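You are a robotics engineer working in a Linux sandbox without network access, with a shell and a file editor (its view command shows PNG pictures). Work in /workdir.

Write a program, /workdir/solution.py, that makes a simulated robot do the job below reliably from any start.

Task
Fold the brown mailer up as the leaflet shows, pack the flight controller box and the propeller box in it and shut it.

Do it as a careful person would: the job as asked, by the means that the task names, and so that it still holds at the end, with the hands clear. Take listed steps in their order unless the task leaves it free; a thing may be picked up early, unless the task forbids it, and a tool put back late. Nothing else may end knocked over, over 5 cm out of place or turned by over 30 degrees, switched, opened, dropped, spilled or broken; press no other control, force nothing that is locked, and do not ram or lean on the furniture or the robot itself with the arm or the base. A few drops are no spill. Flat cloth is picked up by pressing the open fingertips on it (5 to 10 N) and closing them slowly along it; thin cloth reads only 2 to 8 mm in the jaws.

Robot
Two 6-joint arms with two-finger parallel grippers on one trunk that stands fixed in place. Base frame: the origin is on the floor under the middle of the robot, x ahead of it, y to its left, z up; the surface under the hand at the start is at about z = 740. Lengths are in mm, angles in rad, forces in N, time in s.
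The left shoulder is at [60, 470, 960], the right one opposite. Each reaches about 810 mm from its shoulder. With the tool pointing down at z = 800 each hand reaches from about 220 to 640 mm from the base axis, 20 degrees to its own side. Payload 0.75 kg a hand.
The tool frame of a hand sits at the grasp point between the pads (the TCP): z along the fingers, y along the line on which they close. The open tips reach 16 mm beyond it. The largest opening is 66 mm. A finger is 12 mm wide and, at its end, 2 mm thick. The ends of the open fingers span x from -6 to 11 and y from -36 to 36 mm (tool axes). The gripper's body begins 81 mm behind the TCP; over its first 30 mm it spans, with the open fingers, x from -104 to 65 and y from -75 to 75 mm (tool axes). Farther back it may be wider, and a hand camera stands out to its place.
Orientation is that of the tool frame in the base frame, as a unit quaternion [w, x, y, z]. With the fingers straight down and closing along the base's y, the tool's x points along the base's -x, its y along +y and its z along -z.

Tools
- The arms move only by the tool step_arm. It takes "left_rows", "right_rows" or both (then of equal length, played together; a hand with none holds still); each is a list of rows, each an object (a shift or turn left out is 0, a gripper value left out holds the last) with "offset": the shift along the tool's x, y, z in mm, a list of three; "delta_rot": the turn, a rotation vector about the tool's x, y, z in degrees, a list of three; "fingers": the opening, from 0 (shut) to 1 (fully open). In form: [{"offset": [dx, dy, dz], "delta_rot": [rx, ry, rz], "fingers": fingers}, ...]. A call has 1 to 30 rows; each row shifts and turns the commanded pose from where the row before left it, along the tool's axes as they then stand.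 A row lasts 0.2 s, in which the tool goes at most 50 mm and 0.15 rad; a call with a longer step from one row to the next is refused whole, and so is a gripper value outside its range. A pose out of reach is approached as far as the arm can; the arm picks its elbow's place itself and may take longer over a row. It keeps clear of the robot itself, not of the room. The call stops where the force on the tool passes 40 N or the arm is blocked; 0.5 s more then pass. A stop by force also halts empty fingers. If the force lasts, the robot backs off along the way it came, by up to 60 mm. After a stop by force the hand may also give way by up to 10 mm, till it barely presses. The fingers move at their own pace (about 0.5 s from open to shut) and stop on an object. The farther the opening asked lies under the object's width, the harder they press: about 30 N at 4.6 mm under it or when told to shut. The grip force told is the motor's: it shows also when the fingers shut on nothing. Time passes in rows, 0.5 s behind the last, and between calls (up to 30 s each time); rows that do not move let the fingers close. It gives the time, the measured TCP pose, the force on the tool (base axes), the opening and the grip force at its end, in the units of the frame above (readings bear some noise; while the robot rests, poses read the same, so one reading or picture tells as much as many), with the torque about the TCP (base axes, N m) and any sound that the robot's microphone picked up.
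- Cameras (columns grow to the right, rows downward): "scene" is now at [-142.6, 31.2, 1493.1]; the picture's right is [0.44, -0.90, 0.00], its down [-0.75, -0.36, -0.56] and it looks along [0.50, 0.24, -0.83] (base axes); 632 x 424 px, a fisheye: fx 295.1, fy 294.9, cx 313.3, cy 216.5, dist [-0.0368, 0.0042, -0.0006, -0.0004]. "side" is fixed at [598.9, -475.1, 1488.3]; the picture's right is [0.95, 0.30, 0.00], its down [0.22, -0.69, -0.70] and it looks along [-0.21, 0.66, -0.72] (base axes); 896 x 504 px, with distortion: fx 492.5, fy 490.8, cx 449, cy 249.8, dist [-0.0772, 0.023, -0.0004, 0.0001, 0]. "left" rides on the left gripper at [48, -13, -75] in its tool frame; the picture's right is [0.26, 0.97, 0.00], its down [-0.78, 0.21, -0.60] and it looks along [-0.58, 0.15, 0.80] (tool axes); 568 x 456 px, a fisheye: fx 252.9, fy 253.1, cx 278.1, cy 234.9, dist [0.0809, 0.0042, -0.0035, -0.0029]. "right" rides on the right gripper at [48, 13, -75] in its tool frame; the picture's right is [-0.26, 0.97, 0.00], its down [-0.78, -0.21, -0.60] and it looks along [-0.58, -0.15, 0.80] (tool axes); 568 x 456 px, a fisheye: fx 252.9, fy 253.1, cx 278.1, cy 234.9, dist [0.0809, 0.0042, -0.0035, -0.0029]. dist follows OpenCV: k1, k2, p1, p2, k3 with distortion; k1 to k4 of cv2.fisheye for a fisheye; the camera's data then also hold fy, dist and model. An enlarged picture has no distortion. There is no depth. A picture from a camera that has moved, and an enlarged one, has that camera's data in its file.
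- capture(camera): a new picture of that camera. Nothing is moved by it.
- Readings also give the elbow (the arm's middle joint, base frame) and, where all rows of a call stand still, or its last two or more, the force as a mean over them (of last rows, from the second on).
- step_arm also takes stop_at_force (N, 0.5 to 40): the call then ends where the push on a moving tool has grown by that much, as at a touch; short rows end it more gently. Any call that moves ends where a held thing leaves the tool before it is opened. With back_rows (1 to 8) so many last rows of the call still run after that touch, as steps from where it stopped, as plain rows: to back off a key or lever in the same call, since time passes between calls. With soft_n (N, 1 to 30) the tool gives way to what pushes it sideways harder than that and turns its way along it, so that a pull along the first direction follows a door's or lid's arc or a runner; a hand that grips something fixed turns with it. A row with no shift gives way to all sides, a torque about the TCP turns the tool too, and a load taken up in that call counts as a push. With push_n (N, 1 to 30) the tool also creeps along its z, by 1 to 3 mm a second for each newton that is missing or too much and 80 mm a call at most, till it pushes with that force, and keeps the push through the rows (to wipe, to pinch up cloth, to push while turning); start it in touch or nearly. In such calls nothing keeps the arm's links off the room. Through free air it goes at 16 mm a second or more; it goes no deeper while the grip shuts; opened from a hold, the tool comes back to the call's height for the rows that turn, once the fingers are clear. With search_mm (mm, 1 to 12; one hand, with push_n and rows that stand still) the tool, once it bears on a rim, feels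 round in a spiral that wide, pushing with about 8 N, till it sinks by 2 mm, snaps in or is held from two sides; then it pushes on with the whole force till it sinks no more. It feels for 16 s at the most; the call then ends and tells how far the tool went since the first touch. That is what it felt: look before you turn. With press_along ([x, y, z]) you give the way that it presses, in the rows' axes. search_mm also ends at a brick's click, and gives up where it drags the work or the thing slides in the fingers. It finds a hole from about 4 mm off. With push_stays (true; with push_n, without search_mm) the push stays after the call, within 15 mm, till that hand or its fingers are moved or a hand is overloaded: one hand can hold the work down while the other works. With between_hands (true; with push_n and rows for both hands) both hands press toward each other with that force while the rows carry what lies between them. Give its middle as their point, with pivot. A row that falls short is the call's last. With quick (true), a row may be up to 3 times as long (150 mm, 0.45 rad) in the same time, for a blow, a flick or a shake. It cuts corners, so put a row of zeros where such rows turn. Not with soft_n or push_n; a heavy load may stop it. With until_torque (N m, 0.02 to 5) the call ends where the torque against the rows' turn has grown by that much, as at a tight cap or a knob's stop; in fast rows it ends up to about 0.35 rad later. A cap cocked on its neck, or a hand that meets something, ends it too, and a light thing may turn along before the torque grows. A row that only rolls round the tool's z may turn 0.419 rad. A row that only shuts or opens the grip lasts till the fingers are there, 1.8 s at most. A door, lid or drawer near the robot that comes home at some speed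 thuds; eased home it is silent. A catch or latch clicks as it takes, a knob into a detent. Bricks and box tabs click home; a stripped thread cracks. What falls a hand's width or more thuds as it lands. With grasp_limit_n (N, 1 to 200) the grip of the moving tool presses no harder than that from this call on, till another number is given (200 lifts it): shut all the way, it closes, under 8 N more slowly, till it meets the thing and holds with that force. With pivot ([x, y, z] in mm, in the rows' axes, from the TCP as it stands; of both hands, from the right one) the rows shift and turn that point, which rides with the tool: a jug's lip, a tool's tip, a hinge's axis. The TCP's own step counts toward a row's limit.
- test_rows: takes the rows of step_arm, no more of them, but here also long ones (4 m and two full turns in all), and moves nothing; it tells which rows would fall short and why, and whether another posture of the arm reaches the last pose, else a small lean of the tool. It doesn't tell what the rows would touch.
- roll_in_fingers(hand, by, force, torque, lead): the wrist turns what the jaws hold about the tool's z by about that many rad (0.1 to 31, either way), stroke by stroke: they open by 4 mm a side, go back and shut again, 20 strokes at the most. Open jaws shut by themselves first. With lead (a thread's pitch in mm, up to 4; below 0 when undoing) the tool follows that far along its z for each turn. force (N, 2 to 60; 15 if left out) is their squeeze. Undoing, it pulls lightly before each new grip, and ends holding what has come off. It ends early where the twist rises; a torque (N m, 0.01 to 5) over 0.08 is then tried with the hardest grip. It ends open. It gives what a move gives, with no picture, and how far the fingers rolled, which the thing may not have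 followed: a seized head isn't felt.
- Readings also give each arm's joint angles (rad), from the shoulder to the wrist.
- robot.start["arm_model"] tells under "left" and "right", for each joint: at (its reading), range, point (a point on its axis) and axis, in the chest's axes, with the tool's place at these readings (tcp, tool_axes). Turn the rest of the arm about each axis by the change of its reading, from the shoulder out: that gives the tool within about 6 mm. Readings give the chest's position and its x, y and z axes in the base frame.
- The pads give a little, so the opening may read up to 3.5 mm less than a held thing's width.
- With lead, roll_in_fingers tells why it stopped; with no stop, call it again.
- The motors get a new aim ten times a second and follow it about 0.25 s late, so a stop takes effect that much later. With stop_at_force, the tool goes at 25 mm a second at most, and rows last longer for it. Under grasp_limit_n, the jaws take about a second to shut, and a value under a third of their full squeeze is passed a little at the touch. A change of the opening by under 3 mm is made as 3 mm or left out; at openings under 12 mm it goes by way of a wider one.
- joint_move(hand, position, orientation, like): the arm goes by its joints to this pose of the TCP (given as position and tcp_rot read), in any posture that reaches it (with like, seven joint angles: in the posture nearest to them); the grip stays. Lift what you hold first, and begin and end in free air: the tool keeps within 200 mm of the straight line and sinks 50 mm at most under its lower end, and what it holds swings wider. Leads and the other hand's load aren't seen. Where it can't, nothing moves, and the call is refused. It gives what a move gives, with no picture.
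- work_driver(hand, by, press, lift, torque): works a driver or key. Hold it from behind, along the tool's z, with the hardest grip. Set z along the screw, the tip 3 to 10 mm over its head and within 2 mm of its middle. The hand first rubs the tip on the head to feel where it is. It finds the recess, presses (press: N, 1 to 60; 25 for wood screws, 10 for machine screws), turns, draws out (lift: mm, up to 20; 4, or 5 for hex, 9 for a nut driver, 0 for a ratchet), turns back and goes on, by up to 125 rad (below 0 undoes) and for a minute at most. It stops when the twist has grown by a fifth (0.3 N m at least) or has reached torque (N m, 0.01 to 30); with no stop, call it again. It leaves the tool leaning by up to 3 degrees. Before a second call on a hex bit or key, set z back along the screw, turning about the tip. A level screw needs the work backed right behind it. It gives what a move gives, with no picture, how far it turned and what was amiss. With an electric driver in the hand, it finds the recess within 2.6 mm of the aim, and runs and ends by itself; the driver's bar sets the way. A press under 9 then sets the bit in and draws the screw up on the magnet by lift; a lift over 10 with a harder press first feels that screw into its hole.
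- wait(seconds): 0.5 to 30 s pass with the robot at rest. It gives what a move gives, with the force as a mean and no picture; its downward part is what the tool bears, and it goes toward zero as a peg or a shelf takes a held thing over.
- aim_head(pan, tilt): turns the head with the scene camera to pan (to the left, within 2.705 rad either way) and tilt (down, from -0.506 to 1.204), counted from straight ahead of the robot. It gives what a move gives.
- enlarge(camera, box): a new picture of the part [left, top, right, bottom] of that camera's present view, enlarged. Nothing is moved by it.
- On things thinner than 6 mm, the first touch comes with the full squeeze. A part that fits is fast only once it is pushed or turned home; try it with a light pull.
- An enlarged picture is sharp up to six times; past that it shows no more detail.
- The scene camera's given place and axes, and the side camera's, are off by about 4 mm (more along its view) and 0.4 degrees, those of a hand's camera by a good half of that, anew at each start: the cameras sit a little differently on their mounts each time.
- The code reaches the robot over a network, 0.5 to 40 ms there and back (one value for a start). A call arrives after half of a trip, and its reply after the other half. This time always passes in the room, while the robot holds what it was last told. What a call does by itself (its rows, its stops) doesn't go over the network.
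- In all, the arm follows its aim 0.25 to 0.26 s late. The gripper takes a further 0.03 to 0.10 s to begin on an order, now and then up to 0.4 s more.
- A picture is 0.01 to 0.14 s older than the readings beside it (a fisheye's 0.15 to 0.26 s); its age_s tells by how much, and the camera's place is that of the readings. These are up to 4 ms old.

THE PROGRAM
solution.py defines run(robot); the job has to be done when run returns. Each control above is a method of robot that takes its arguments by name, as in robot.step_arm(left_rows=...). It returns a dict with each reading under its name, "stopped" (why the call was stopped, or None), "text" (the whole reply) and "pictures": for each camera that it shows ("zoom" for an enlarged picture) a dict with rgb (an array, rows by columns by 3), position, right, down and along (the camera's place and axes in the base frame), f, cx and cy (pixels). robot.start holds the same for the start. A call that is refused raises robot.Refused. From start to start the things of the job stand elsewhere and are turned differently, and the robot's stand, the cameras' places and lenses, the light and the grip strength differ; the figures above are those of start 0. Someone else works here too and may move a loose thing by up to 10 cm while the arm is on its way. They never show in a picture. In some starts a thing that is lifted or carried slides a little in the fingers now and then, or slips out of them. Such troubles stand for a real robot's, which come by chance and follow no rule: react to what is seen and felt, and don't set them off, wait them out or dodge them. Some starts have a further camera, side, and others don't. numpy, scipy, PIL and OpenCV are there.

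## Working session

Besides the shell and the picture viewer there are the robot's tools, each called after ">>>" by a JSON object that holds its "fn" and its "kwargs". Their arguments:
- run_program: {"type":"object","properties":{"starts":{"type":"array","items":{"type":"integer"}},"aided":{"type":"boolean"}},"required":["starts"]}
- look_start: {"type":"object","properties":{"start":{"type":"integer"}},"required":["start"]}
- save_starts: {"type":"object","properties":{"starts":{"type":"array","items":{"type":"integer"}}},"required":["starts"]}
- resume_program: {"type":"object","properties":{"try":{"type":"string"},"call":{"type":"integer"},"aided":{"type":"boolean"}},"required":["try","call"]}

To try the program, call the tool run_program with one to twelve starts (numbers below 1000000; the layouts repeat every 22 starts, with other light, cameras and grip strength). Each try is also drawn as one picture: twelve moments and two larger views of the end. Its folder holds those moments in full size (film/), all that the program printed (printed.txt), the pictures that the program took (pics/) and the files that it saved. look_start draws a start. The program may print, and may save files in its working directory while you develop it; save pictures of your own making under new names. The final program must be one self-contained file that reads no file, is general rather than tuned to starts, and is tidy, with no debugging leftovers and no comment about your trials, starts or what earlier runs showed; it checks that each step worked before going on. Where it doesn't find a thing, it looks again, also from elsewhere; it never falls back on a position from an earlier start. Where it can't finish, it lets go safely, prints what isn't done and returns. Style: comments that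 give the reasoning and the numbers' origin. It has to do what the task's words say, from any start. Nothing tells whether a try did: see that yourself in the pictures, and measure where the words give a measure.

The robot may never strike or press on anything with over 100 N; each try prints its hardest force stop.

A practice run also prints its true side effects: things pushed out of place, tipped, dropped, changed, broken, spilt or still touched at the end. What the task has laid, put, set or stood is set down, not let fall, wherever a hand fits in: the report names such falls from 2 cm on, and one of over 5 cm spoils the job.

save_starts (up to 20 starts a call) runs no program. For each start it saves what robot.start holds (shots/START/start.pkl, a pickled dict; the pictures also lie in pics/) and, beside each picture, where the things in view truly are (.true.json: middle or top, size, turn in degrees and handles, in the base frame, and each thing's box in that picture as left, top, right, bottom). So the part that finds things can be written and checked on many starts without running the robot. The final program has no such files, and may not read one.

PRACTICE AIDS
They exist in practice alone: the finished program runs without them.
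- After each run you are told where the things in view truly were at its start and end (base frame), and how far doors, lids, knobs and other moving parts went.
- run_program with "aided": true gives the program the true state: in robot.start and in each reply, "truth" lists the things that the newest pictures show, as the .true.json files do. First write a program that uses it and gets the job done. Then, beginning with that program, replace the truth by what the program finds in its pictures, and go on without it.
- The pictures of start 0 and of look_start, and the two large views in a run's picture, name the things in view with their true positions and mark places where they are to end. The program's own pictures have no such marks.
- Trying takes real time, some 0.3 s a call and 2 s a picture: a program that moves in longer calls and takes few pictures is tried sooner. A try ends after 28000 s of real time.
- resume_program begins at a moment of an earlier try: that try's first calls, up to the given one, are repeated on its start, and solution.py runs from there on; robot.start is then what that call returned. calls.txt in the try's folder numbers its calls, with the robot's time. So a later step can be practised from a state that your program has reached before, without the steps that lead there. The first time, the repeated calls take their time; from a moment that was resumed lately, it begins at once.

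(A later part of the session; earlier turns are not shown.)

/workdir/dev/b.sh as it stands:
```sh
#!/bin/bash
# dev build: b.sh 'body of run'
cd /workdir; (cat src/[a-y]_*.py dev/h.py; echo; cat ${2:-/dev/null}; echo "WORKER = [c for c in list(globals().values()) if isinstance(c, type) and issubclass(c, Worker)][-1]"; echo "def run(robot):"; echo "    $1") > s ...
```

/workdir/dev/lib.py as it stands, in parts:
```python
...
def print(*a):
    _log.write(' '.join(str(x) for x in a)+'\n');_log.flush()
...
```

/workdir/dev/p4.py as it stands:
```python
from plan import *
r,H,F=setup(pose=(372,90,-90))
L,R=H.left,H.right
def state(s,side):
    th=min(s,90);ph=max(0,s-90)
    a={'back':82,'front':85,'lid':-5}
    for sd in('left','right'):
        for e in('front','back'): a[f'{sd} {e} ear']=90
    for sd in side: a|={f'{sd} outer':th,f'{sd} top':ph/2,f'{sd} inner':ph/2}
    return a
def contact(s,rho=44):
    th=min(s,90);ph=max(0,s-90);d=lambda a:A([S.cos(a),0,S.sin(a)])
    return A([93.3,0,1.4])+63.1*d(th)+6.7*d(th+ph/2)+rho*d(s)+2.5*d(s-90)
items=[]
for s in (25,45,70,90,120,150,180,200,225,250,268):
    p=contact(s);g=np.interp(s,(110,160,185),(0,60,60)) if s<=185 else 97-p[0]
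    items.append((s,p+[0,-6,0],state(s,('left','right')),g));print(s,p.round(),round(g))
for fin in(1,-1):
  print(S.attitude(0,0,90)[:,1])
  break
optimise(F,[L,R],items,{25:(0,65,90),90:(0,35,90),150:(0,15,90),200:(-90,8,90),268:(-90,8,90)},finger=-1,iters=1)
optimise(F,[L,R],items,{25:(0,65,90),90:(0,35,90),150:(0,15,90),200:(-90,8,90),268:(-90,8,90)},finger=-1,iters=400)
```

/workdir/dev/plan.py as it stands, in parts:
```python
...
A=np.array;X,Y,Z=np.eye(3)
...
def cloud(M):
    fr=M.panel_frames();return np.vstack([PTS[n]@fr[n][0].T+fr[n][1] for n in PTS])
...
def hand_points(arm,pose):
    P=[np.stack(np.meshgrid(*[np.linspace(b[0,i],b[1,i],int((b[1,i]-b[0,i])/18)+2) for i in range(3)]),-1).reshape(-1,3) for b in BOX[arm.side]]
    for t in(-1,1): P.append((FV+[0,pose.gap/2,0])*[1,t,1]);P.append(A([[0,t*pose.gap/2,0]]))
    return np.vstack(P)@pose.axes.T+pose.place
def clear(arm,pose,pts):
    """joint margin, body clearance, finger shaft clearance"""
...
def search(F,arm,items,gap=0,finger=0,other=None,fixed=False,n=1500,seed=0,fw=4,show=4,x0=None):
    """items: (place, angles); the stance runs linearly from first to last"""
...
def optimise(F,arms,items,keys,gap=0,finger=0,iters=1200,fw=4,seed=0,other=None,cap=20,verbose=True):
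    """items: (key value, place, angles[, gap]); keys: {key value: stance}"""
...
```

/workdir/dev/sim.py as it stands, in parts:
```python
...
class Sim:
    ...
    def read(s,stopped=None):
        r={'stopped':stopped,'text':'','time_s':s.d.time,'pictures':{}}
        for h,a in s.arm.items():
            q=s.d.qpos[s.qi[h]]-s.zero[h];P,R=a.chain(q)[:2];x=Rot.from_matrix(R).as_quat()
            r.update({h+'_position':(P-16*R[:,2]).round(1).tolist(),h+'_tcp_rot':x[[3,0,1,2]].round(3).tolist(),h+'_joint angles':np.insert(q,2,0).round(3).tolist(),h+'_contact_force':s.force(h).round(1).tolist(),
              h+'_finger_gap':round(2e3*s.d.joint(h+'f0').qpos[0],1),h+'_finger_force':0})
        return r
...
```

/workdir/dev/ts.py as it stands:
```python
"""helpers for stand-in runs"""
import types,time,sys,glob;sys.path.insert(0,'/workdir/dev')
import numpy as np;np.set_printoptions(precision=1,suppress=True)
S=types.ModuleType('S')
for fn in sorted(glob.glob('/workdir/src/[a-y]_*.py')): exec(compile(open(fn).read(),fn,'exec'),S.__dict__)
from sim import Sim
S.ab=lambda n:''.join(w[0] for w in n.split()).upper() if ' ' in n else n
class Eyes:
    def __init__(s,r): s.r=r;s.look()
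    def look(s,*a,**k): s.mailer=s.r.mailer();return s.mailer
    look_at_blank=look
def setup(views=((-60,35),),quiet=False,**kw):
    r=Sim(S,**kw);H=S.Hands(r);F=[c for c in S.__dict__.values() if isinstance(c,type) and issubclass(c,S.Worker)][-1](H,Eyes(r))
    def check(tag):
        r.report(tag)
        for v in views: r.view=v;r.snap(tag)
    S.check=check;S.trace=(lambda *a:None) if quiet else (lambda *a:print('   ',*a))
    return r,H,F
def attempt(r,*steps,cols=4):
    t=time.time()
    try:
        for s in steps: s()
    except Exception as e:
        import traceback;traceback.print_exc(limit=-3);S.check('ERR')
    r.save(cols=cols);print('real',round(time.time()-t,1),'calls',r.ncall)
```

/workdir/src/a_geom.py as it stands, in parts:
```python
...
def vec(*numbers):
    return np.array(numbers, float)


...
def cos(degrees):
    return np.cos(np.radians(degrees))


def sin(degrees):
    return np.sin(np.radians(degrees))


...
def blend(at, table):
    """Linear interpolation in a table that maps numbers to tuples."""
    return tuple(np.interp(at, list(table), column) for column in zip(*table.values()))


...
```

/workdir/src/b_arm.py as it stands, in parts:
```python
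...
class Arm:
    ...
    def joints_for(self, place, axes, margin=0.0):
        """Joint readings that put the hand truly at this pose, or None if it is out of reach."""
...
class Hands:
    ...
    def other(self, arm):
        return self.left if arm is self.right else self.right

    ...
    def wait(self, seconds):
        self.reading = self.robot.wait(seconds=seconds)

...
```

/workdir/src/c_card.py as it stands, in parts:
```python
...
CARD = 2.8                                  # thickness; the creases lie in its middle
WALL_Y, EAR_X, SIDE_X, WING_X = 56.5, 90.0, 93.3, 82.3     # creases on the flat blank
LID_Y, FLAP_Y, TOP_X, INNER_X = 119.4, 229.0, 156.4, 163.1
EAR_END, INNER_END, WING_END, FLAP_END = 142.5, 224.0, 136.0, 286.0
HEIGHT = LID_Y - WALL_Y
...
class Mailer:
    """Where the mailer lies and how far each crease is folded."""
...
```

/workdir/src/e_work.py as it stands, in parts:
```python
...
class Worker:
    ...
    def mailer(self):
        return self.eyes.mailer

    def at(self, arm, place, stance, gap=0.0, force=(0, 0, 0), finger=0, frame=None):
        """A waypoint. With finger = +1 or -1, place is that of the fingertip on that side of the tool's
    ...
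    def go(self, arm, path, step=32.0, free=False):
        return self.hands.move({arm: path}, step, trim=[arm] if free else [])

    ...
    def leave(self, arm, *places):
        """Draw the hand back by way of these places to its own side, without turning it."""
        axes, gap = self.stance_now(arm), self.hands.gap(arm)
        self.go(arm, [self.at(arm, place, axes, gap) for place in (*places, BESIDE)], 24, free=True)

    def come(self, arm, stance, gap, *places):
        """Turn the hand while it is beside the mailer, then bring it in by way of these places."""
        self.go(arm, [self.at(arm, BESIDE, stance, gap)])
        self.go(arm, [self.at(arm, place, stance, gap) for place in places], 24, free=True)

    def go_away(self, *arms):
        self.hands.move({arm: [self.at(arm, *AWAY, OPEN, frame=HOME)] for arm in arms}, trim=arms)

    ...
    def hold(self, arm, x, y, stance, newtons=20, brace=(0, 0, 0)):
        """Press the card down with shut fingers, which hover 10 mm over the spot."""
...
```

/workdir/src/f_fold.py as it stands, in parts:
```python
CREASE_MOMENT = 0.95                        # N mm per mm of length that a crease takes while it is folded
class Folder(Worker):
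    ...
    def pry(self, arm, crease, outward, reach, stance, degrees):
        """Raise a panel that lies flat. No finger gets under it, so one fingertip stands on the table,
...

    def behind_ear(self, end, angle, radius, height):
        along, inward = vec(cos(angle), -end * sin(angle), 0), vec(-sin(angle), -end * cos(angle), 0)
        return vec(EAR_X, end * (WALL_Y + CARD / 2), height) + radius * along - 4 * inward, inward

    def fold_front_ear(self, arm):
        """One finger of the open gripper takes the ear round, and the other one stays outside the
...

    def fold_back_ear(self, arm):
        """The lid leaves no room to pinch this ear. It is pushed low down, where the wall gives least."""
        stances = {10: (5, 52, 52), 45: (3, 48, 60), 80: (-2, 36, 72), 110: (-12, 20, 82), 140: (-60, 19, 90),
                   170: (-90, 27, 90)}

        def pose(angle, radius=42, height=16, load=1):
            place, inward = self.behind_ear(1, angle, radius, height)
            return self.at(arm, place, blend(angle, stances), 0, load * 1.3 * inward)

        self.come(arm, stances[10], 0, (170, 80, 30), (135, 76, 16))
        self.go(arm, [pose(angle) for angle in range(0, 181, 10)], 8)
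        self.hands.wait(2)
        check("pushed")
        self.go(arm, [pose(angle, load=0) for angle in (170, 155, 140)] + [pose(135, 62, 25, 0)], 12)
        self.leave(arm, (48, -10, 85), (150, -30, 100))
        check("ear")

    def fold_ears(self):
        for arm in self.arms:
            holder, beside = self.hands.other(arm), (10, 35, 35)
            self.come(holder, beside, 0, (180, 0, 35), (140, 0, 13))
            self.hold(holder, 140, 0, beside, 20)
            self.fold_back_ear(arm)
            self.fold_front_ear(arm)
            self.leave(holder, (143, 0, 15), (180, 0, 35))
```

```bash
cd /workdir/dev; python3 - <<'E'
s=open('p4.py').read()
s=s[:s.index('items=[]')]
s+='''items=[]
for s in (60,90,120,150,180,200,225,250,268):
    p=contact(s);g=np.interp(s,(110,160,185),(0,60,60)) if s<=185 else 97-p[0]
    items.append((s,p+[0,-2,0],state(s,('left','right')),g))
if __name__=='__main__':
  optimise(F,[L,R],items,{60:(0,55,-90),120:(-20,40,-90),180:(-90,25,-90),268:(-90,25,-90)},finger=1,iters=1)
  optimise(F,[L,R],items,{60:(0,55,-90),120:(20,25,-90),180:(-90,25,-90),268:(-90,25,-90)},finger=1,iters=1500)
  for done in((),('left','right')):
    print('holder',done)
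    search(F,R,[(A([25,0,3]),state(0,done) if not done else state(0,())|{'right outer':90,'right top':90,'right inner':90})],fixed=True,other=F.at(L,items[4][1],(-90,25,-90),60,finger=1),n=600,show=3)
'''
open('p4.py','w').write(s)
E
time python3 p4.py
```

```text
cost 10.87 {60: (0, 55, -90), 120: (-20, 40, -90), 180: (-90, 25, -90), 268: (-90, 25, -90)}
   60 [152  -2  99] [  0  55 -90] | l jm0.83 b68 f2 q3 1.4 q5 -0.9 | r jm0.60 b68 f2 q3 1.6 q5 -0.7
   90 [ 96  -2 115] [-10  48 -90] | l jm0.54 b69 f8 q3 1.4 q5 -0.8 | r jm0.30 b69 f8 q3 1.3 q5 -0.3
   120 [ 72  -2 110] [-20  40 -90] | l jm0.29 b65 f10 q3 1.3 q5 -0.6 | r jm0.19 b65 f11 q3 0.6 q5 0.4
   150 [53 -2 94] [-55  32 -90] | l jm0.07 b58 f8 q3 -0.7 q5 1.5 | r jm0.42 b58 f9 q3 -0.5 q5 1.5
   180 [45 -2 72] [-90  25 -90] | l jm0.50 b43 f10 q3 -0.6 q5 1.4 | r jm0.88 b43 f10 q3 -0.5 q5 1.4
   200 [46 -2 56] [-90  25 -90] | l jm0.47 b40 f5 q3 -0.7 q5 1.5 | r jm0.87 b40 f5 q3 -0.5 q5 1.4
   225 [54 -2 38] [-90  25 -90] | l jm0.42 b36 f5 q3 -0.7 q5 1.5 | r jm0.84 b36 f5 q3 -0.5 q5 1.4
   250 [69 -2 25] [-90  25 -90] | l jm0.38 b24 f5 q3 -0.8 q5 1.6 | r jm0.80 b24 f5 q3 -0.5 q5 1.4
   268 [83 -2 21] [-90  25 -90] | l jm0.36 b20 f5 q3 -0.8 q5 1.6 | r jm0.77 b20 f5 q3 -0.5 q5 1.4
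cost 0.35 {60: (26, 69, -107), 120: (14, 22, -90), 180: (-71, 19, -91), 268: (-86, 21, -84)}
   60 [152  -2  99] [  26   69 -107] | l jm0.73 b48 f3 q3 1.1 q5 -0.3 | r jm0.92 b45 f3 q3 1.4 q5 -0.0
   90 [ 96  -2 115] [ 20  45 -99] | l jm0.93 b43 f6 q3 1.0 q5 -0.1 | r jm0.82 b43 f6 q3 1.0 q5 0.3
   120 [ 72  -2 110] [ 14  22 -90] | l jm0.75 b22 f9 q3 0.5 q5 0.3 | r jm0.89 b22 f9 q3 0.4 q5 0.7
   150 [53 -2 94] [-28  21 -91] | l jm0.38 b21 f12 q3 0.3 q5 0.5 | r jm0.63 b21 f13 q3 0.0 q5 1.0
   180 [45 -2 72] [-71  19 -91] | l jm0.42 b23 f11 q3 -0.3 q5 1.1 | r jm0.80 b23 f11 q3 -0.3 q5 1.3
   200 [46 -2 56] [-74  19 -90] | l jm0.39 b21 f6 q3 -0.4 q5 1.2 | r jm0.79 b21 f6 q3 -0.3 q5 1.3
   225 [54 -2 38] [-79  20 -88] | l jm0.36 b20 f6 q3 -0.5 q5 1.3 | r jm0.77 b20 f6 q3 -0.4 q5 1.3
   250 [69 -2 25] [-83  21 -86] | l jm0.34 b20 f5 q3 -0.6 q5 1.3 | r jm0.76 b20 f5 q3 -0.4 q5 1.3
   268 [83 -2 21] [-86  21 -84] | l jm0.34 b20 f4 q3 -0.6 q5 1.3 | r jm0.75 b20 f4 q3 -0.4 q5 1.3
holder ()
  score 18.9 [-32.  21. 133.] 
  score 18.4 [-30.  22. 133.] 
  score 13.2 [ -54.   13. -180.] 
      [-32.  21. 133.] jm 0.18 body 18 finger 4.3 [ 1.05  0.94  1.13 -0.02  0.69 -2.84]
holder ('left', 'right')
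  score 16.8 [-48.  19. 134.] 
  score 16.7 [-48.  19. 133.] 
  score 13.2 [ -54.   13. -180.] 
      [-48.  19. 134.] jm 0.29 body 16 finger 4.1 [ 1.08  0.98  1.04 -0.15  0.81 -2.73]
real	0m14.354s
user	0m14.474s
sys	0m0.072s
```

```bash
cd /workdir; python3 - <<'E'
s=open('src/f_fold.py').read()
a=s.index('    def fold_back_ear');
s=s[:a]+'''    def fold_back_ear(self, arm):
        """The lid leaves no room to pinch this ear. It is pushed low down, where the wall gives least."""
        stances = {10: (17, 49, -31), 60: (-15, 51, -19), 110: (-31, 21, 60), 140: (-89, 30, 77), 170: (-97, 37, 96)}

        def pose(angle, radius=42, height=16, load=1):
            place, inward = self.behind_ear(1, angle, radius, height)
            return self.at(arm, place, blend(angle, stances), 0, load * 1.3 * inward)

        self.come(arm, stances[10], 0, (170, 90, 30), (135, 84, 16))
        self.go(arm, [pose(angle) for angle in range(0, 91, 10)], 8)
        check("90")
        self.go(arm, [pose(angle) for angle in range(100, 171, 10)], 8)
        self.hands.wait(2)
        check("pushed")
        self.go(arm, [pose(angle, load=0) for angle in (160, 150, 140)] + [pose(135, 62, 25, 0)], 12)
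        self.leave(arm, (48, -10, 85), (150, -30, 100))
        check("ear")

    def fold_ears(self):
        for arm in self.arms:
            holder, beside = self.hands.other(arm), (-6, 41, 35)
            self.come(holder, beside, 0, (180, 0, 35), (140, 0, 13))
            self.hold(holder, 140, 0, beside, 20)
            self.fold_back_ear(arm)
            self.fold_front_ear(arm)
            self.leave(holder, (143, 0, 15), (180, 0, 35))
        self.eyes.look({f"{side} {end} ear": 88 for side in ("left", "right") for end in ("front", "back")})

    def roll_side(self, arm):
        """Raise the outer wall, roll the inner one over the ears and pinch the two together."""
        holder, holding, prying = self.hands.other(arm), (-35, 21, 133), (0, 20, -90)
        stances = {30: (10, 55, -95), 90: (15, 40, -95), 120: (14, 22, -90), 180: (-71, 19, -91), 270: (-86, 21, -85)}

        def pose(angle, load=1):
            """The inner finger behind the inner wall, which has turned by this angle in all."""
            outer = min(angle, 90)
            place = vec(SIDE_X, 0, CARD / 2)
            for length, toward in ((HEIGHT, outer), (INNER_X - TOP_X, (outer + angle) / 2), (44, angle), (2, angle - 90)):
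                place += length * vec(cos(toward), 0, sin(toward))
            gap = np.interp(angle, (110, 160), (0, 60)) if angle < 185 else SIDE_X + 3 - place[0]
            force = load * np.interp(angle, (80, 100), (1, 2.3)) * vec(-sin(angle), 0, cos(angle))
            return self.at(arm, place, blend(angle, stances), gap, force, finger=1)

        self.come(holder, holding, 0, (170, 0, 100), (28, 0, 100), (28, 0, 13))
        self.hold(holder, 28, 0, holding)
        self.come(arm, prying, 30, (235, 0, 50))
        self.pry(arm, vec(SIDE_X, 0, 0), X, INNER_END - SIDE_X, prying, 60)
        check("pried")
        self.go(arm, [self.at(arm, place, prying, 30, finger=-1) for place in ((180, 0, 135), (245, 0, 100))], 20)
        self.go(arm, [self.at(arm, place, stances[30], 0) for place in ((250, 0, 60), (235, 0, 25))], 20, free=True)
        check("free")
        self.go(arm, [pose(angle) for angle in range(15, 91, 15)], 10)
        check("90")
        self.go(arm, [pose(angle) for angle in range(100, 181, 10)], 8)
        check("180")
        self.go(arm, [pose(angle) for angle in range(190, 231, 10)], 6)
        check("230")
        self.go(arm, [pose(angle) for angle in range(240, 271, 10)], 4)
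        check("270")
        pinch = vec(EAR_X, 0, 20)
        self.go(arm, [self.at(arm, pinch, stances[270], 0)] * 5)
        check("pinch")
        self.go(arm, [self.at(arm, pinch, stances[270], 30)] * 3)
        check("open")
        self.leave(arm, pinch + vec(0, -10, 70), (150, -20, 110))
        self.leave(holder, (28, 0, 15), (28, 0, 100), (170, 0, 100))
        check("rolled")

    def roll_left(self):
        self.roll_side(self.left)

    def roll_right(self):
        self.roll_side(self.right)
'''
open('src/f_fold.py','w').write(s)
E
cat > dev/t5.py <<'E'
from ts import *
r,H,F=setup(quiet=True,pose=(372,90,-90),angles={'back':78,'front':84,'lid':-8},views=((-50,40),))
F.go_away(*F.arms)
attempt(r,F.fold_ears,F.roll_left,cols=6)
E
cd dev; timeout 900 python3 t5.py 2>&1 | cut -c1-260
```

```text
Traceback (most recent call last):
  File "/workdir/src/b_arm.py", line 172, in <genexpr>
    count = max(self.rows_needed(arm, goal, step) for arm, goal in goals.items())
                ~~~~~~~~~~~~~~~~^^^^^^^^^^^^^^^^^
  File "/workdir/src/b_arm.py", line 193, in rows_needed
    way = [arm.q] + arm.way_to(goal, np.arange(1, 9) / 8)
                    ~~~~~~~~~~^^^^^^^^^^^^^^^^^^^^^^^^^^^
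  File "/workdir/src/b_arm.py", line 142, in way_to
    raise Trouble(f"the {self.name} hand cannot reach {np.round(pose.place)}")
S.Trouble: the left hand cannot reach [389. 191. 756.]
[ERR] t18 M(372,90,-90) tilt0 front=8/78 back=-20/47 lid=-70/-36 LBE=90/52 LW=-82/-46 RBE=90/52 RW=-82/-46
      hits right f~right outer 10.6
real 1.2 calls 7
```

```bash
cd /workdir/dev; cat > p5.py <<'E'
from plan import *
r,H,F=setup(pose=(372,90,-90))
L,R=H.left,H.right
items=[]
for e in range(10,171,10):
    a={'back':84,'front':85,'lid':-5,'left back ear':e,'right back ear':e}
    p,_=F.behind_ear(1,e,42,22);items.append((e,p+A([0,2,0]),a))
other=((140,0,3),(-6,41,35))
for seed,keys in enumerate(({10:(17,49,-31),60:(10,35,0),110:(-31,12,60),140:(-89,30,77),170:(-97,37,96)},
   {10:(17,49,-31),60:(-20,60,-60),110:(-70,40,-90),140:(-90,35,-90),170:(-97,37,-90)},
   {10:(17,49,50),60:(5,35,60),110:(-31,12,80),140:(-89,25,90),170:(-97,37,96)})):
  optimise(F,[L,R],items,keys,iters=900,other=other,seed=seed,verbose=seed==0)
E
time python3 p5.py
```

```text
cost 2.97 {10: (22, 51, -33), 60: (-10, 48, -31), 110: (-38, 21, 74), 140: (-96, 38, 88), 170: (-89, 33, 95)}
   10 [132  57  22] [ 22  51 -33] | l jm1.02 b20 f3 q3 1.0 q5 -1.4 | r jm0.79 b20 f3 q3 1.1 q5 -1.1
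   20 [131  49  22] [ 15  51 -33] | l jm0.93 b25 f3 q3 1.1 q5 -1.6 | r jm0.79 b25 f3 q3 1.2 q5 -1.2
   30 [128  42  22] [  9  50 -32] | l jm0.83 b24 f4 q3 1.2 q5 -1.7 | r jm0.67 b24 f4 q3 1.3 q5 -1.4
   40 [125  36  22] [  2  49 -32] | l jm0.74 b21 f5 q3 1.3 q5 -1.9 | r jm0.56 b21 f5 q3 1.4 q5 -1.5
   50 [120  30  22] [ -4  48 -32] | l jm0.66 b20 f5 q3 1.5 q5 -2.0 | r jm0.45 b20 f5 q3 1.6 q5 -1.7
   60 [114  26  22] [-10  48 -31] | l jm0.58 b20 f4 q3 1.7 q5 -2.2 | r jm0.34 b20 f3 q3 1.7 q5 -1.8
   70 [108  22  22] [-16  42 -10] | l jm0.43 b26 f1 q3 1.7 q5 -2.6 | r jm0.19 b26 f1 q3 1.5 q5 -2.0
   80 [101  19  22] [-22  37  11] | l jm0.16 b6 f2 q3 1.7 q5 -2.9 | r jm0.11 b6 f2 q3 1.0 q5 -1.8
   90 [94 18 22] [-27  32  32] | l jm0.11 b12 f1 q3 1.4 q5 -2.9 | r jm0.17 b12 f0 q3 0.3 q5 -1.5
   100 [87 18 22] [-33  26  53] | l jm0.10 b28 f-0 q3 0.8 q5 -2.6 | r jm0.32 b28 f-0 q3 0.0 q5 -1.6
   110 [79 19 22] [-38  21  74] | l jm0.19 b12 f1 q3 0.2 q5 -2.4 | r jm0.51 b12 f1 q3 -0.0 q5 -1.9
   120 [72 22 22] [-58  27  79] | l jm0.06 b25 f1 q3 -0.6 q5 -1.6 | r jm0.46 b24 f1 q3 -0.4 q5 -1.6
   130 [66 25 22] [-77  32  83] | l jm0.25 b24 f2 q3 -1.2 q5 -1.0 | r jm0.61 b24 f2 q3 -0.7 q5 -1.4
   140 [60 30 22] [-96  38  88] | l jm0.53 b22 f2 q3 -1.2 q5 -1.1 | r jm0.57 b22 f2 q3 -0.8 q5 -1.5
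   150 [56 35 22] [-94  36  90] | l jm0.49 b22 f3 q3 -1.1 q5 -1.2 | r jm0.56 b22 f3 q3 -0.7 q5 -1.6
   160 [52 42 22] [-91  34  93] | l jm0.45 b19 f4 q3 -1.1 q5 -1.3 | r jm0.54 b19 f4 q3 -0.7 q5 -1.7
   170 [49 49 22] [-89  33  95] | l jm0.41 b16 f4 q3 -1.0 q5 -1.5 | r jm0.52 b16 f4 q3 -0.6 q5 -1.8
cost 1.73 {10: (26, 49, -29), 60: (14, 48, -71), 110: (-28, 25, -130), 140: (-89, 23, -137), 170: (-88, 34, -122)}
cost 3.44 {10: (24, 51, -77), 60: (-15, 45, -8), 110: (-30, 26, 52), 140: (-58, 20, 45), 170: (-99, 34, 107)}
real	0m56.644s
user	0m55.970s
sys	0m0.051s
```

```bash
cd /workdir/dev; cat > p5.py <<'E'
from plan import *
import sys
r,H,F=setup(pose=(372,90,-90))
L,R=H.left,H.right
end=int(sys.argv[1]);w='back' if end>0 else 'front'
items=[]
for e in range(20,171,15):
    a={'back':84,'front':85,'lid':-5,f'left {w} ear':e,f'right {w} ear':e}
    if end<0: a|={'left back ear':88,'right back ear':88}
    p,_=F.behind_ear(end,e,42,22);items.append((e,p,a))
other=((140,0,3),(-6,41,35))
K=[({20:(15,55,0),95:(0,58,10),170:(-15,58,20)},{20:(15,55,0),95:(0,58,-10),170:(-15,58,-30)},{20:(15,50,-90),95:(0,45,-90),170:(-15,45,-120)}),
   ({20:(-5,55,0),95:(10,50,0),170:(25,45,0)},{20:(0,20,0),95:(10,15,0),170:(25,25,0)})][end<0]
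for keys in K: optimise(F,[L,R],items,keys,iters=700,other=other)
E
(python3 p5.py 1 > /tmp/o1 & python3 p5.py -1 > /tmp/o2; wait); cat /tmp/o1 | awk '/cost/||NR%2==0' ; cat /tmp/o2 | awk '/cost/||NR%2==0'
```

```text
cost 0.76 {20: (8, 56, -22), 95: (-5, 49, -18), 170: (-26, 56, -39)}
   20 [131  47  22] [  8  56 -22] | l jm0.93 b20 f2 q3 1.3 q5 -2.0 | r jm0.74 b19 f2 q3 1.4 q5 -1.7
   50 [120  28  22] [  3  53 -21] | l jm0.80 b22 f5 q3 1.4 q5 -2.2 | r jm0.60 b22 f4 q3 1.6 q5 -1.9
   80 [101  17  22] [ -2  50 -19] | l jm0.68 b20 f6 q3 1.6 q5 -2.3 | r jm0.46 b20 f6 q3 1.6 q5 -1.9
   110 [79 17 22] [ -9  50 -22] | l jm0.60 b24 f9 q3 1.8 q5 -2.4 | r jm0.35 b24 f9 q3 1.8 q5 -2.0
   140 [60 28 22] [-17  53 -30] | l jm0.50 b16 f7 q3 2.1 q5 -2.5 | r jm0.27 b16 f8 q3 2.1 q5 -2.2
   170 [49 47 22] [-26  56 -39] | l jm0.41 b13 f3 q3 2.4 q5 -2.6 | r jm0.23 b13 f3 q3 2.5 q5 -2.5
cost 0.75 {20: (8, 56, -23), 95: (-6, 48, -19), 170: (-24, 55, -37)}
   20 [131  47  22] [  8  56 -23] | l jm0.92 b19 f2 q3 1.3 q5 -2.0 | r jm0.74 b18 f2 q3 1.5 q5 -1.7
   50 [120  28  22] [  2  53 -21] | l jm0.79 b22 f5 q3 1.4 q5 -2.2 | r jm0.59 b22 f4 q3 1.6 q5 -1.8
   80 [101  17  22] [ -3  49 -20] | l jm0.65 b20 f6 q3 1.6 q5 -2.3 | r jm0.44 b20 f6 q3 1.6 q5 -1.9
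   110 [79 17 22] [-10  49 -23] | l jm0.57 b24 f8 q3 1.8 q5 -2.4 | r jm0.32 b24 f8 q3 1.7 q5 -1.9
   140 [60 28 22] [-17  52 -30] | l jm0.53 b17 f6 q3 2.1 q5 -2.5 | r jm0.25 b17 f8 q3 2.1 q5 -2.1
   170 [49 47 22] [-24  55 -37] | l jm0.43 b12 f2 q3 2.3 q5 -2.6 | r jm0.21 b12 f3 q3 2.4 q5 -2.4
cost 0.66 {20: (22, 50, -42), 95: (-2, 46, -103), 170: (-22, 53, -117)}
   20 [131  47  22] [ 22  50 -42] | l jm1.00 b21 f3 q3 1.0 q5 -1.3 | r jm0.86 b21 f3 q3 1.1 q5 -0.9
   50 [120  28  22] [ 12  48 -66] | l jm0.82 b22 f4 q3 1.2 q5 -1.1 | r jm0.68 b22 f4 q3 1.2 q5 -0.7
   80 [101  17  22] [  3  46 -90] | l jm0.66 b25 f6 q3 1.4 q5 -0.8 | r jm0.49 b25 f6 q3 1.4 q5 -0.4
   110 [79 17 22] [  -6   47 -106] | l jm0.56 b23 f8 q3 1.6 q5 -0.8 | r jm0.35 b23 f9 q3 1.5 q5 -0.3
   140 [60 28 22] [ -14   50 -112] | l jm0.53 b17 f6 q3 1.9 q5 -0.9 | r jm0.25 b17 f6 q3 1.8 q5 -0.5
   170 [49 47 22] [ -22   53 -117] | l jm0.51 b12 f1 q3 2.2 q5 -1.1 | r jm0.18 b12 f1 q3 2.2 q5 -0.7
cost 0.48 {20: (-20, 57, -56), 95: (-9, 50, -31), 170: (21, 55, -19)}
   20 [131 -47  22] [-20  57 -56] | l jm0.53 b20 f3 q3 2.3 q5 -2.5 | r jm0.30 b18 f3 q3 2.7 q5 -2.3
   50 [120 -28  22] [-15  55 -46] | l jm0.57 b22 f6 q3 2.1 q5 -2.5 | r jm0.46 b22 f6 q3 2.4 q5 -2.3
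   80 [101 -17  22] [-11  52 -36] | l jm0.62 b25 f6 q3 2.0 q5 -2.4 | r jm0.38 b25 f9 q3 2.1 q5 -2.1
   110 [ 79 -17  22] [ -3  51 -28] | l jm0.66 b26 f6 q3 1.8 q5 -2.3 | r jm0.42 b26 f8 q3 1.8 q5 -1.9
   140 [ 60 -28  22] [  9  53 -23] | l jm0.76 b23 f3 q3 1.5 q5 -2.1 | r jm0.57 b23 f3 q3 1.6 q5 -1.7
   170 [ 49 -47  22] [ 21  55 -19] | l jm0.87 b15 f2 q3 1.4 q5 -1.9 | r jm0.74 b15 f2 q3 1.4 q5 -1.5
cost 0.54 {20: (-20, 56, -51), 95: (-23, 52, -46), 170: (14, 53, 2)}
   20 [131 -47  22] [-20  56 -51] | l jm0.44 b20 f2 q3 2.3 q5 -2.6 | r jm0.28 b20 f2 q3 2.7 q5 -2.4
   50 [120 -28  22] [-21  55 -49] | l jm0.46 b21 f7 q3 2.3 q5 -2.6 | r jm0.32 b21 f7 q3 2.7 q5 -2.4
   80 [101 -17  22] [-23  53 -47] | l jm0.46 b22 f6 q3 2.3 q5 -2.6 | r jm0.32 b22 f9 q3 2.7 q5 -2.4
   110 [ 79 -17  22] [-16  53 -37] | l jm0.50 b22 f5 q3 2.2 q5 -2.5 | r jm0.32 b22 f7 q3 2.4 q5 -2.3
   140 [ 60 -28  22] [ -1  53 -18] | l jm0.59 b20 f5 q3 1.8 q5 -2.4 | r jm0.44 b20 f5 q3 1.8 q5 -2.0
   170 [ 49 -47  22] [14 53  2] | l jm0.63 b15 f2 q3 1.5 q5 -2.4 | r jm0.62 b15 f2 q3 1.5 q5 -2.0
```

```bash
cd /workdir; python3 - <<'E'
s=open('src/f_fold.py').read()
a=s.index('    def behind_ear');b=s.index('    def roll_side')
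s=s[:a]+'''    def fold_ear(self, arm, wall):
        """Shut fingers come in low from the side and take the ear round until it nearly meets its wall."""
        end = 1 if wall == "back" else -1
        stances = {"back": {20: (8, 56, -22), 95: (-3, 51, -19), 170: (-20, 55, -33)},
                   "front": {20: (-8, 56, -35), 95: (0, 51, -25), 170: (21, 55, -19)}}[wall]
        height = 22                         # low down, where the wall gives least
        root = vec(EAR_X, end * (WALL_Y + height / np.tan(np.radians(self.mailer.angles[wall]))), height)

        def pose(angle, radius=42, load=0):
            along, inward = vec(cos(angle), -end * sin(angle), 0), vec(-sin(angle), -end * cos(angle), 0)
            place = root + radius * along + np.interp(angle, (90, 150), (-4, 0)) * inward
            return self.at(arm, place, blend(angle, stances), 0, load * CREASE_MOMENT * 58 / radius * inward)

        self.go(arm, [pose(-18, 85), pose(-28)], 20, free=True)
        self.go(arm, [pose(angle, load=1) for angle in range(-10, 171, 10)], 10)
        self.hands.wait(1)
        check("pushed")
        self.go(arm, [pose(angle) for angle in (150, 130, 110, 90, 70)] + [pose(40, 60), pose(25, 90)], 14)
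        check("ear")

    def fold_ears(self):
        for arm in self.arms:
            holder, beside = self.hands.other(arm), (-6, 41, 35)
            self.come(holder, beside, 0, (180, 0, 35), (140, 0, 13))
            self.hold(holder, 140, 0, beside, 20)
            self.come(arm, (8, 56, -22), 0, (190, 60, 35))
            self.fold_ear(arm, "back")
            self.fold_ear(arm, "front")
            self.leave(arm)
            self.leave(holder, (143, 0, 15), (180, 0, 35))
        self.eyes.look({f"{side} {end} ear": 88 for side in ("left", "right") for end in ("front", "back")})

'''+s[b:]
open('src/f_fold.py','w').write(s)
E
sed -i 's/views=/fixed=False,views=/' dev/t5.py
cd dev; timeout 900 python3 t5.py 2>&1 | cut -c1-260
```

```text
Traceback (most recent call last):
  File "/workdir/src/b_arm.py", line 172, in <genexpr>
    count = max(self.rows_needed(arm, goal, step) for arm, goal in goals.items())
                ~~~~~~~~~~~~~~~~^^^^^^^^^^^^^^^^^
  File "/workdir/src/b_arm.py", line 193, in rows_needed
    way = [arm.q] + arm.way_to(goal, np.arange(1, 9) / 8)
                    ~~~~~~~~~~^^^^^^^^^^^^^^^^^^^^^^^^^^^
  File "/workdir/src/b_arm.py", line 142, in way_to
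    raise Trouble(f"the {self.name} hand cannot reach {np.round(pose.place)}")
S.Trouble: the left hand cannot reach [372. 270. 775.]
[pushed] t24 M(373,91,-90) tilt0 front=84/84 back=62/78 lid=-8/-8 LBE=172/93
      hits right f~right outer 14.6, left f~left back ear 2.7
[ear] t28 M(373,91,-90) tilt0 front=84/84 back=75/78 lid=-8/-8 LBE=94/94
      hits left f~left back ear 0.8, right f~right outer 12.9
[pushed] t36 M(373,91,-90) tilt0 front=74/84 back=75/78 lid=-8/-8 LFE=170/92 LBE=94/94
      hits right f~right outer 17.7, left f~left front ear 2.3
[ear] t39 M(373,91,-90) tilt0 front=84/84 back=75/78 lid=-8/-8 LFE=92/92 LBE=94/94
      hits left f~left front ear 0.8, right f~right outer 13.1
[ERR] t46 M(372,90,-90) tilt0 front=84/84 back=75/78 lid=-8/-8 LFE=92/92 LBE=94/94
      hits right f~right outer 12.9
real 8.7 calls 18
```

```bash
cd /workdir; sed -i 's/self.hands.other(arm), (-6, 41, 35)/self.hands.other(arm), (0, 20, -90)/' src/f_fold.py
cd dev; timeout 900 python3 t5.py 2>&1 | tail -n +9 | cut -c1-260
```

```text
    raise Trouble(f"the {self.name} hand cannot reach {np.round(pose.place)}")
S.Trouble: the right hand cannot reach [ 370. -147.  860.]
[pushed] t21 M(373,91,-90) tilt0 front=84/84 back=61/78 lid=-8/-8 LBE=172/93
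      hits right f~right outer 18.3, left f~left back ear 2.7
[ear] t24 M(373,91,-90) tilt0 front=84/84 back=75/78 lid=-8/-8 LBE=94/94
      hits left f~left back ear 0.8, right f~right outer 11.0
[pushed] t32 M(374,89,-91) tilt0 front=73/84 back=75/78 lid=-8/-8 LFE=172/93 LBE=94/94
      hits right f~right outer 22.3, left f~left front ear 2.3
[ear] t35 M(374,89,-91) tilt0 front=84/84 back=75/78 lid=-8/-8 LFE=93/93 LBE=94/94
      hits left f~left front ear 0.7, right f~right outer 6.3
[pushed] t59 M(374,87,-91) tilt0 front=84/84 back=61/78 lid=-8/-8 LFE=93/93 LBE=94/94 RBE=172/93
      hits right f~right outer 6.2, left f~left outer 18.7, right f~right back ear 2.5
      NEAR right rail~box0 12
[ear] t62 M(374,87,-91) tilt0 front=84/84 back=75/78 lid=-8/-8 LFE=93/93 LBE=94/94 RBE=94/94
      hits right f~right back ear 0.7, left f~left outer 7.4
      NEAR right rail~right wing 10, right fisheye~packs 6
[pushed] t70 M(374,87,-91) tilt0 front=75/84 back=75/78 lid=-8/-8 LFE=93/93 LBE=94/94 RFE=172/93 RBE=94/94
      hits left f~left outer 7.5, right fisheye~packs 52.6, right f~right front ear 2.3
      NEAR right fisheye~packs 0, right rail~packs 12
[ear] t73 M(373,87,-91) tilt0 front=84/84 back=75/78 lid=-8/-8 LFE=93/93 LBE=94/94 RFE=94/94 RBE=94/94
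      hits right f~right front ear 0.9, left f~left outer 7.3
      NEAR right fisheye~packs 3
[ERR] t77 M(373,88,-91) tilt0 front=84/84 back=75/78 lid=-8/-8 LFE=93/93 LBE=94/94 RFE=94/94 RBE=94/94
      hits left f~left outer 7.1
real 21.9 calls 33
```

```bash
cd /workdir/dev; cat > p6.py <<'E'
from p4 import *
st={30: (10, 55, -95), 90: (15, 40, -95), 120: (14, 22, -90), 180: (-71, 19, -91), 270: (-86, 21, -85)}
a=state(0,())|{'right outer':90,'right top':90,'right inner':90,'back':88,'lid':0}
c0=cloud(S.Mailer(372,90,-90,a));c1=cloud(S.Mailer(372,90,-90,state(0,())|{'right outer':90,'right top':90,'right inner':90,'left outer':90,'left top':90,'left inner':90,'back':88,'lid':0}))
C={arm:np.vstack([c1]+[hand_points(H.other(arm),F.at(H.other(arm),it[1],S.blend(it[0],st),it[3],finger=1)) for it in items[3::2]+items[4:5]]) for arm in(L,R)}
res=[]
for x in(25,35,45):
 for y in(0,10,20):
  for az in range(-90,1,15):
   for ln in(10,15,20,25,30):
    for sp in(90,105,120,165,180,-165,-150,-135,-120,-105,0,15,30,45,60,75):
      s=99
      for arm in(R,L):
        q=arm.joints_for(*(lambda P:(P.place,P.axes))(F.at(arm,(130,-10,110),(az,ln,sp))))
        if q is None: s=-9;break
        jm,b,f,q=clear(arm,F.at(arm,(x,y,3),(az,ln,sp)),C[arm][C[arm][:,2]>748]);s=min(s,jm*100,b,f*2)
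        if s<8: break
      if s>=8: res.append((round(s,1),x,y,az,ln,sp))
res.sort(reverse=True);print(*res[:14],sep='\n')
E
time python3 p6.py
```

```text
real	0m9.400s
user	0m9.411s
sys	0m0.068s
```

```bash
cd /workdir/dev; sed -i 's/if s<8: break/if s<-4: break/; s/if s>=8: res.append((round(s,1),x,y,az,ln,sp))/if s>=-4: res.append((int(s),x,y,az,ln,sp,round(jm,2),int(b),int(f)))/; s/for x in(25,35,45)/for x in(20,30,40)/; s/for y in(0,10,20)/for y in(-10,0,10)/; s/for ln in(10,15,20,25,30)/for ln in(10,15,20,25,30,35)/;s/for az in range(-90,1,15)/for az in range(-75,31,15)/' p6.py; time python3 p6.py
```

```text
(7, 30, -10, -30, 20, 180, np.float64(0.2), 7, 4)
(6, 30, 0, -15, 15, 60, np.float64(0.4), 6, 3)
(6, 30, -10, 15, 15, 60, np.float64(0.56), 6, 4)
(6, 30, -10, -15, 15, 60, np.float64(0.38), 6, 3)
(5, 30, -10, 0, 15, 60, np.float64(0.46), 5, 3)
(5, 30, -10, -30, 15, 165, np.float64(0.33), 5, 3)
(4, 40, 10, -60, 20, 180, np.float64(0.24), 4, 3)
(4, 40, 10, -75, 20, 45, np.float64(0.34), 4, 3)
(4, 40, 0, -60, 20, 180, np.float64(0.23), 4, 3)
(4, 40, 0, -60, 15, 45, np.float64(0.35), 6, 2)
(4, 40, -10, -45, 15, 180, np.float64(0.31), 5, 2)
(4, 40, -10, -45, 10, 165, np.float64(0.32), 4, 2)
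(4, 40, -10, -60, 20, 180, np.float64(0.19), 4, 2)
(4, 30, -10, -30, 15, 45, np.float64(0.33), 5, 2)
real	0m14.075s
user	0m14.178s
sys	0m0.080s
```

```bash
cd /workdir/dev; sed -i 's/for x in(20,30,40)/for x in(40,46,52)/; s/for y in(-10,0,10)/for y in(-20,-10,0)/; s/for ln in(10,15,20,25,30,35)/for ln in(0,4,8,12)/;s/for az in range(-75,31,15)/for az in range(-120,61,30)/; s/for sp in(.*):/for sp in(40,50,60,70,80,90,100,110,120):/; s/b,f\*2)/b,f*3+3)/' p6.py; time python3 p6.py
```

```text
(6, 40, -10, 30, 8, 60, np.float64(0.67), 6, 2)
(6, 40, -20, 30, 12, 70, np.float64(0.63), 6, 1)
(5, 46, 0, -30, 4, 60, np.float64(0.62), 5, 1)
(5, 46, -20, 60, 8, 60, np.float64(0.75), 5, 1)
(5, 40, -10, -30, 12, 60, np.float64(0.4), 5, 0)
(5, 40, -10, -30, 8, 50, np.float64(0.51), 5, 1)
(5, 40, -20, 0, 8, 50, np.float64(0.55), 7, 0)
(4, 52, -10, -120, 4, 60, np.float64(0.68), 4, 2)
(4, 46, 0, -30, 8, 70, np.float64(0.51), 5, 0)
(4, 46, -10, 30, 4, 60, np.float64(0.68), 4, 1)
(4, 46, -10, -60, 8, 50, np.float64(0.5), 4, 1)
(4, 46, -20, 0, 4, 50, np.float64(0.61), 5, 0)
(4, 40, 0, -60, 12, 50, np.float64(0.43), 4, 4)
(4, 40, -20, 0, 8, 60, np.float64(0.55), 4, 1)
real	0m5.603s
user	0m5.752s
sys	0m0.049s
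```

```bash
cd /workdir/dev; cat > p6.py <<'E'
from p4 import *
st={30: (10, 55, -95), 90: (15, 40, -95), 120: (10, 30, -90), 180: (-10, 18, -90),225:(-60,17,-90), 270: (-86, 21, -85)}
view_=lambda arm,hold,it:clear(arm,F.at(arm,*hold),hand_points(H.other(arm),F.at(H.other(arm),it[1],S.blend(it[0],st),it[3],finger=1)))[1]
c1=cloud(S.Mailer(372,90,-90,state(0,())|{'right outer':90,'right top':90,'right inner':90,'left outer':90,'left top':90,'left inner':90,'back':88,'lid':0}));c1=c1[c1[:,2]>748]
for hold in(((40,-10,3),(0,8,55)),((35,-10,3),(-30,15,60)),((30,-10,3),(-30,20,180)),((35,0,3),(-45,20,90)),((35,0,3),(-30,18,115))):
    print(hold,[int(view_(R,hold,it)) for it in items],[np.round(clear(a,F.at(a,*hold),c1)[:3],1) for a in(L,R)])
optimise(F,[L,R],items,st,finger=1,iters=1)
E
time python3 p6.py
```

```text
((40, -10, 3), (0, 8, 55)) [30, 30, 68, 30, 21, 14, 14, 14, 10] [array([ 0.6, 14.9,  2.1]), array([ 0.4, 15.1,  2.1])]
((35, -10, 3), (-30, 15, 60)) [30, 30, 30, 32, 27, 23, 4, 2, 7] [array([ 0.3, 11.3,  1.3]), array([ 0.7, 11.3,  1.3])]
((30, -10, 3), (-30, 20, 180)) [30, 30, 30, 30, 39, 29, 14, 12, 10] [array([0.2, 9.6, 4.9]), array([0.4, 9.6, 4.9])]
((35, 0, 3), (-45, 20, 90)) [30, 30, 30, 30, 25, 18, 2, 0, 0] [array([0.2, 7.8, 5.7]), array([0.6, 7.8, 5.7])]
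((35, 0, 3), (-30, 18, 115)) [30, 30, 30, 46, 31, 22, 5, 4, 5] [array([ 0.1,  4.5, -2.2]), array([ 0.5,  6. , -2.2])]
cost 2.63 {30: (10, 55, -95), 90: (15, 40, -95), 120: (10, 30, -90), 180: (-10, 18, -90), 225: (-60, 17, -90), 270: (-88, 24, -84)}
   60 [152  -2  99] [ 12  48 -95] | l jm0.90 b66 f-1 q3 1.0 q5 -0.4 | r jm0.71 b66 f-1 q3 1.2 q5 -0.1
   90 [ 96  -2 115] [ 15  40 -95] | l jm0.82 b49 f5 q3 0.9 q5 -0.1 | r jm0.74 b49 f5 q3 0.8 q5 0.3
   120 [ 72  -2 110] [ 10  30 -90] | l jm0.69 b35 f11 q3 0.7 q5 0.1 | r jm0.74 b35 f11 q3 0.5 q5 0.5
   150 [53 -2 94] [  0  24 -90] | l jm0.55 b24 f15 q3 0.6 q5 0.2 | r jm0.68 b24 f15 q3 0.4 q5 0.7
   180 [45 -2 72] [-10  18 -90] | l jm0.48 b11 f12 q3 0.4 q5 0.4 | r jm0.72 b11 f11 q3 0.2 q5 0.9
   200 [46 -2 56] [-32  18 -90] | l jm0.34 b4 f5 q3 0.2 q5 0.6 | r jm0.65 b4 f6 q3 0.0 q5 1.0
   225 [54 -2 38] [-60  17 -90] | l jm0.31 b7 f6 q3 -0.2 q5 1.0 | r jm0.70 b7 f7 q3 -0.2 q5 1.2
   250 [69 -2 25] [-75  21 -87] | l jm0.28 b19 f6 q3 -0.6 q5 1.3 | r jm0.69 b19 f5 q3 -0.4 q5 1.3
   268 [83 -2 21] [-86  24 -84] | l jm0.33 b21 f4 q3 -0.8 q5 1.5 | r jm0.74 b21 f4 q3 -0.5 q5 1.3
real	0m0.942s
user	0m0.982s
sys	0m0.101s
```

```bash
cd /workdir; python3 - <<'E'
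s=open('src/f_fold.py').read()
s=s.replace("(-35, 21, 133), (0, 20, -90)","(0, 8, 55), (0, 20, -90)")
s=s.replace("120: (14, 22, -90), 180: (-71, 19, -91), 270: (-86, 21, -85)}","120: (10, 28, -90), 180: (-50, 19, -90), 225: (-75, 21, -88),\n                   270: (-86, 22, -85)}")
s=s.replace("(170, 0, 100), (28, 0, 100), (28, 0, 13))","(170, -15, 100), (40, -15, 90), (40, -10, 13))").replace("self.hold(holder, 28, 0, holding)","self.hold(holder, 40, -10, holding)")
s=s.replace("(28, 0, 15), (28, 0, 100), (170, 0, 100))","(40, -10, 15), (40, -15, 90), (170, -15, 100))")
s=s.replace("def pose(angle, radius=42, load=0):","def pose(angle, radius=42, load=0, lift=0):").replace("(-4, 0)) * inward\n","(-4, 0)) * inward + lift * Z\n")
s=s.replace("[pose(-18, 85), pose(-28)]","[pose(10, 72, lift=20), pose(-20, 68, lift=14), pose(-26, lift=6)]").replace("[pose(40, 60), pose(25, 90)]","[pose(40, 60), pose(25, 72, lift=20)]")
s=s.replace("(190, 60, 35))","(190, 50, 50))")
open('src/f_fold.py','w').write(s)
E
cd dev; timeout 900 python3 t5.py 2>&1 | cut -c1-260 | tail -n +11
```

```text
[ear] t61 M(374,87,-91) tilt0 front=84/84 back=75/78 lid=-8/-8 LFE=94/94 LBE=92/92 RBE=94/94
      hits right f~right back ear 0.7, left f~left outer 7.4
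      NEAR right rail~right wing 9
[pushed] t69 M(373,87,-91) tilt0 front=74/84 back=75/78 lid=-8/-8 LFE=94/94 LBE=92/92 RFE=172/93 RBE=94/94
      hits left f~left outer 7.5, right f~right front ear 2.5
[ear] t72 M(373,87,-91) tilt0 front=84/84 back=75/78 lid=-8/-8 LFE=94/94 LBE=92/92 RFE=94/94 RBE=94/94
      hits right f~right front ear 0.8, left f~left outer 7.4
[pried] t95 M(373,88,-91) tilt0 front=84/84 back=75/78 lid=-8/-8 LFE=94/94 LBE=92/92 LO=47/19 LT=7/0 LI=7/0 RFE=94/94 RBE=94/94
      hits left f~left outer 7.1, right f~base 16.6, left f~table 15.0, left f~left inner 6.6
[free] t98 M(373,88,-91) tilt0 front=84/84 back=75/78 lid=-8/-8 LFE=94/94 LBE=92/92 LO=19/20 RFE=94/94 RBE=94/94
      hits right f~base 16.0, left f~left inner 3.1
      NEAR left rail~box1 6, left rail~table 11
[90] t103 M(373,88,-91) tilt0 front=84/84 back=75/78 lid=-8/-8 LFE=94/94 LBE=92/92 LO=87/44 LT=4/0 LI=3/0 RFE=94/94 RBE=94/94
      hits right f~base 16.2, left f~left inner 1.6
      NEAR left rail~table 0, left rail~box1 8
[180] t105 M(376,85,-94) tilt0 front=84/84 back=80/78 lid=-8/-8 LFE=98/94 LBE=95/92 LO=91/50 LT=68/34 LI=15/0 RFE=94/94 RBE=94/94
      hits right f~base 23.1, left f~left inner 3.8
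[230] t107 M(376,85,-94) tilt0 front=85/84 back=79/78 lid=-8/-8 LFE=91/94 LBE=89/92 LO=88/50 LT=69/37 LI=75/36 RFE=94/94 RBE=94/94
      hits right f~base 23.6, left f~left inner 3.5
   [click left ]
[270] t109 M(376,85,-94) tilt0 front=84/84 back=83/78 lid=-8/-8 LFE=90/94 LBE=90/92 LO=89/50 LT=89/47 LI=91/56 RFE=94/94 RBE=94/94
      hits right f~base 28.6, left f~left inner 3.4, left f~left outer 0.1
[pinch] t111 M(376,85,-94) tilt0 front=84/84 back=84/78 lid=-8/-8 LFE=89/94 LBE=89/92 LO=89/51 LT=90/48 LI=91/56 RFE=94/94 RBE=94/94
      hits right f~base 12.3, left f~left inner 31.6, left f~left outer 28.1
[open] t112 M(376,85,-95) tilt0 front=84/84 back=82/78 lid=-8/-8 LFE=90/94 LBE=89/92 LO=90/51 LT=87/49 LI=89/56 RFE=94/94 RBE=94/94
      hits right f~base 21.8, left f~left outer 15.0, left f~left inner 15.1
[rolled] t118 M(374,58,-92) tilt0 front=84/84 back=83/78 lid=-8/-8 LFE=90/94 LBE=89/92 LO=89/51 LT=89/50 LI=89/56 RFE=94/94 RBE=94/94
      hits right f~base 22.0
real 30.6 calls 53
```

```bash
cd /workdir; sed -i 's/stances = {30: (10, 55, -95), 90/stances = {30: (10, 46, -95), 90/; s/((250, 0, 60), (235, 0, 25))/((245, 0, 60), (232, 0, 30))/' src/f_fold.py; dev/b.sh "Dev(robot,1500,'/workdir/runs/032_start7/st_fold_front_wall.pkl').do('fold_ears','roll_left','roll_right')"
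```

```text
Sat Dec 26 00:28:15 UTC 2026
```

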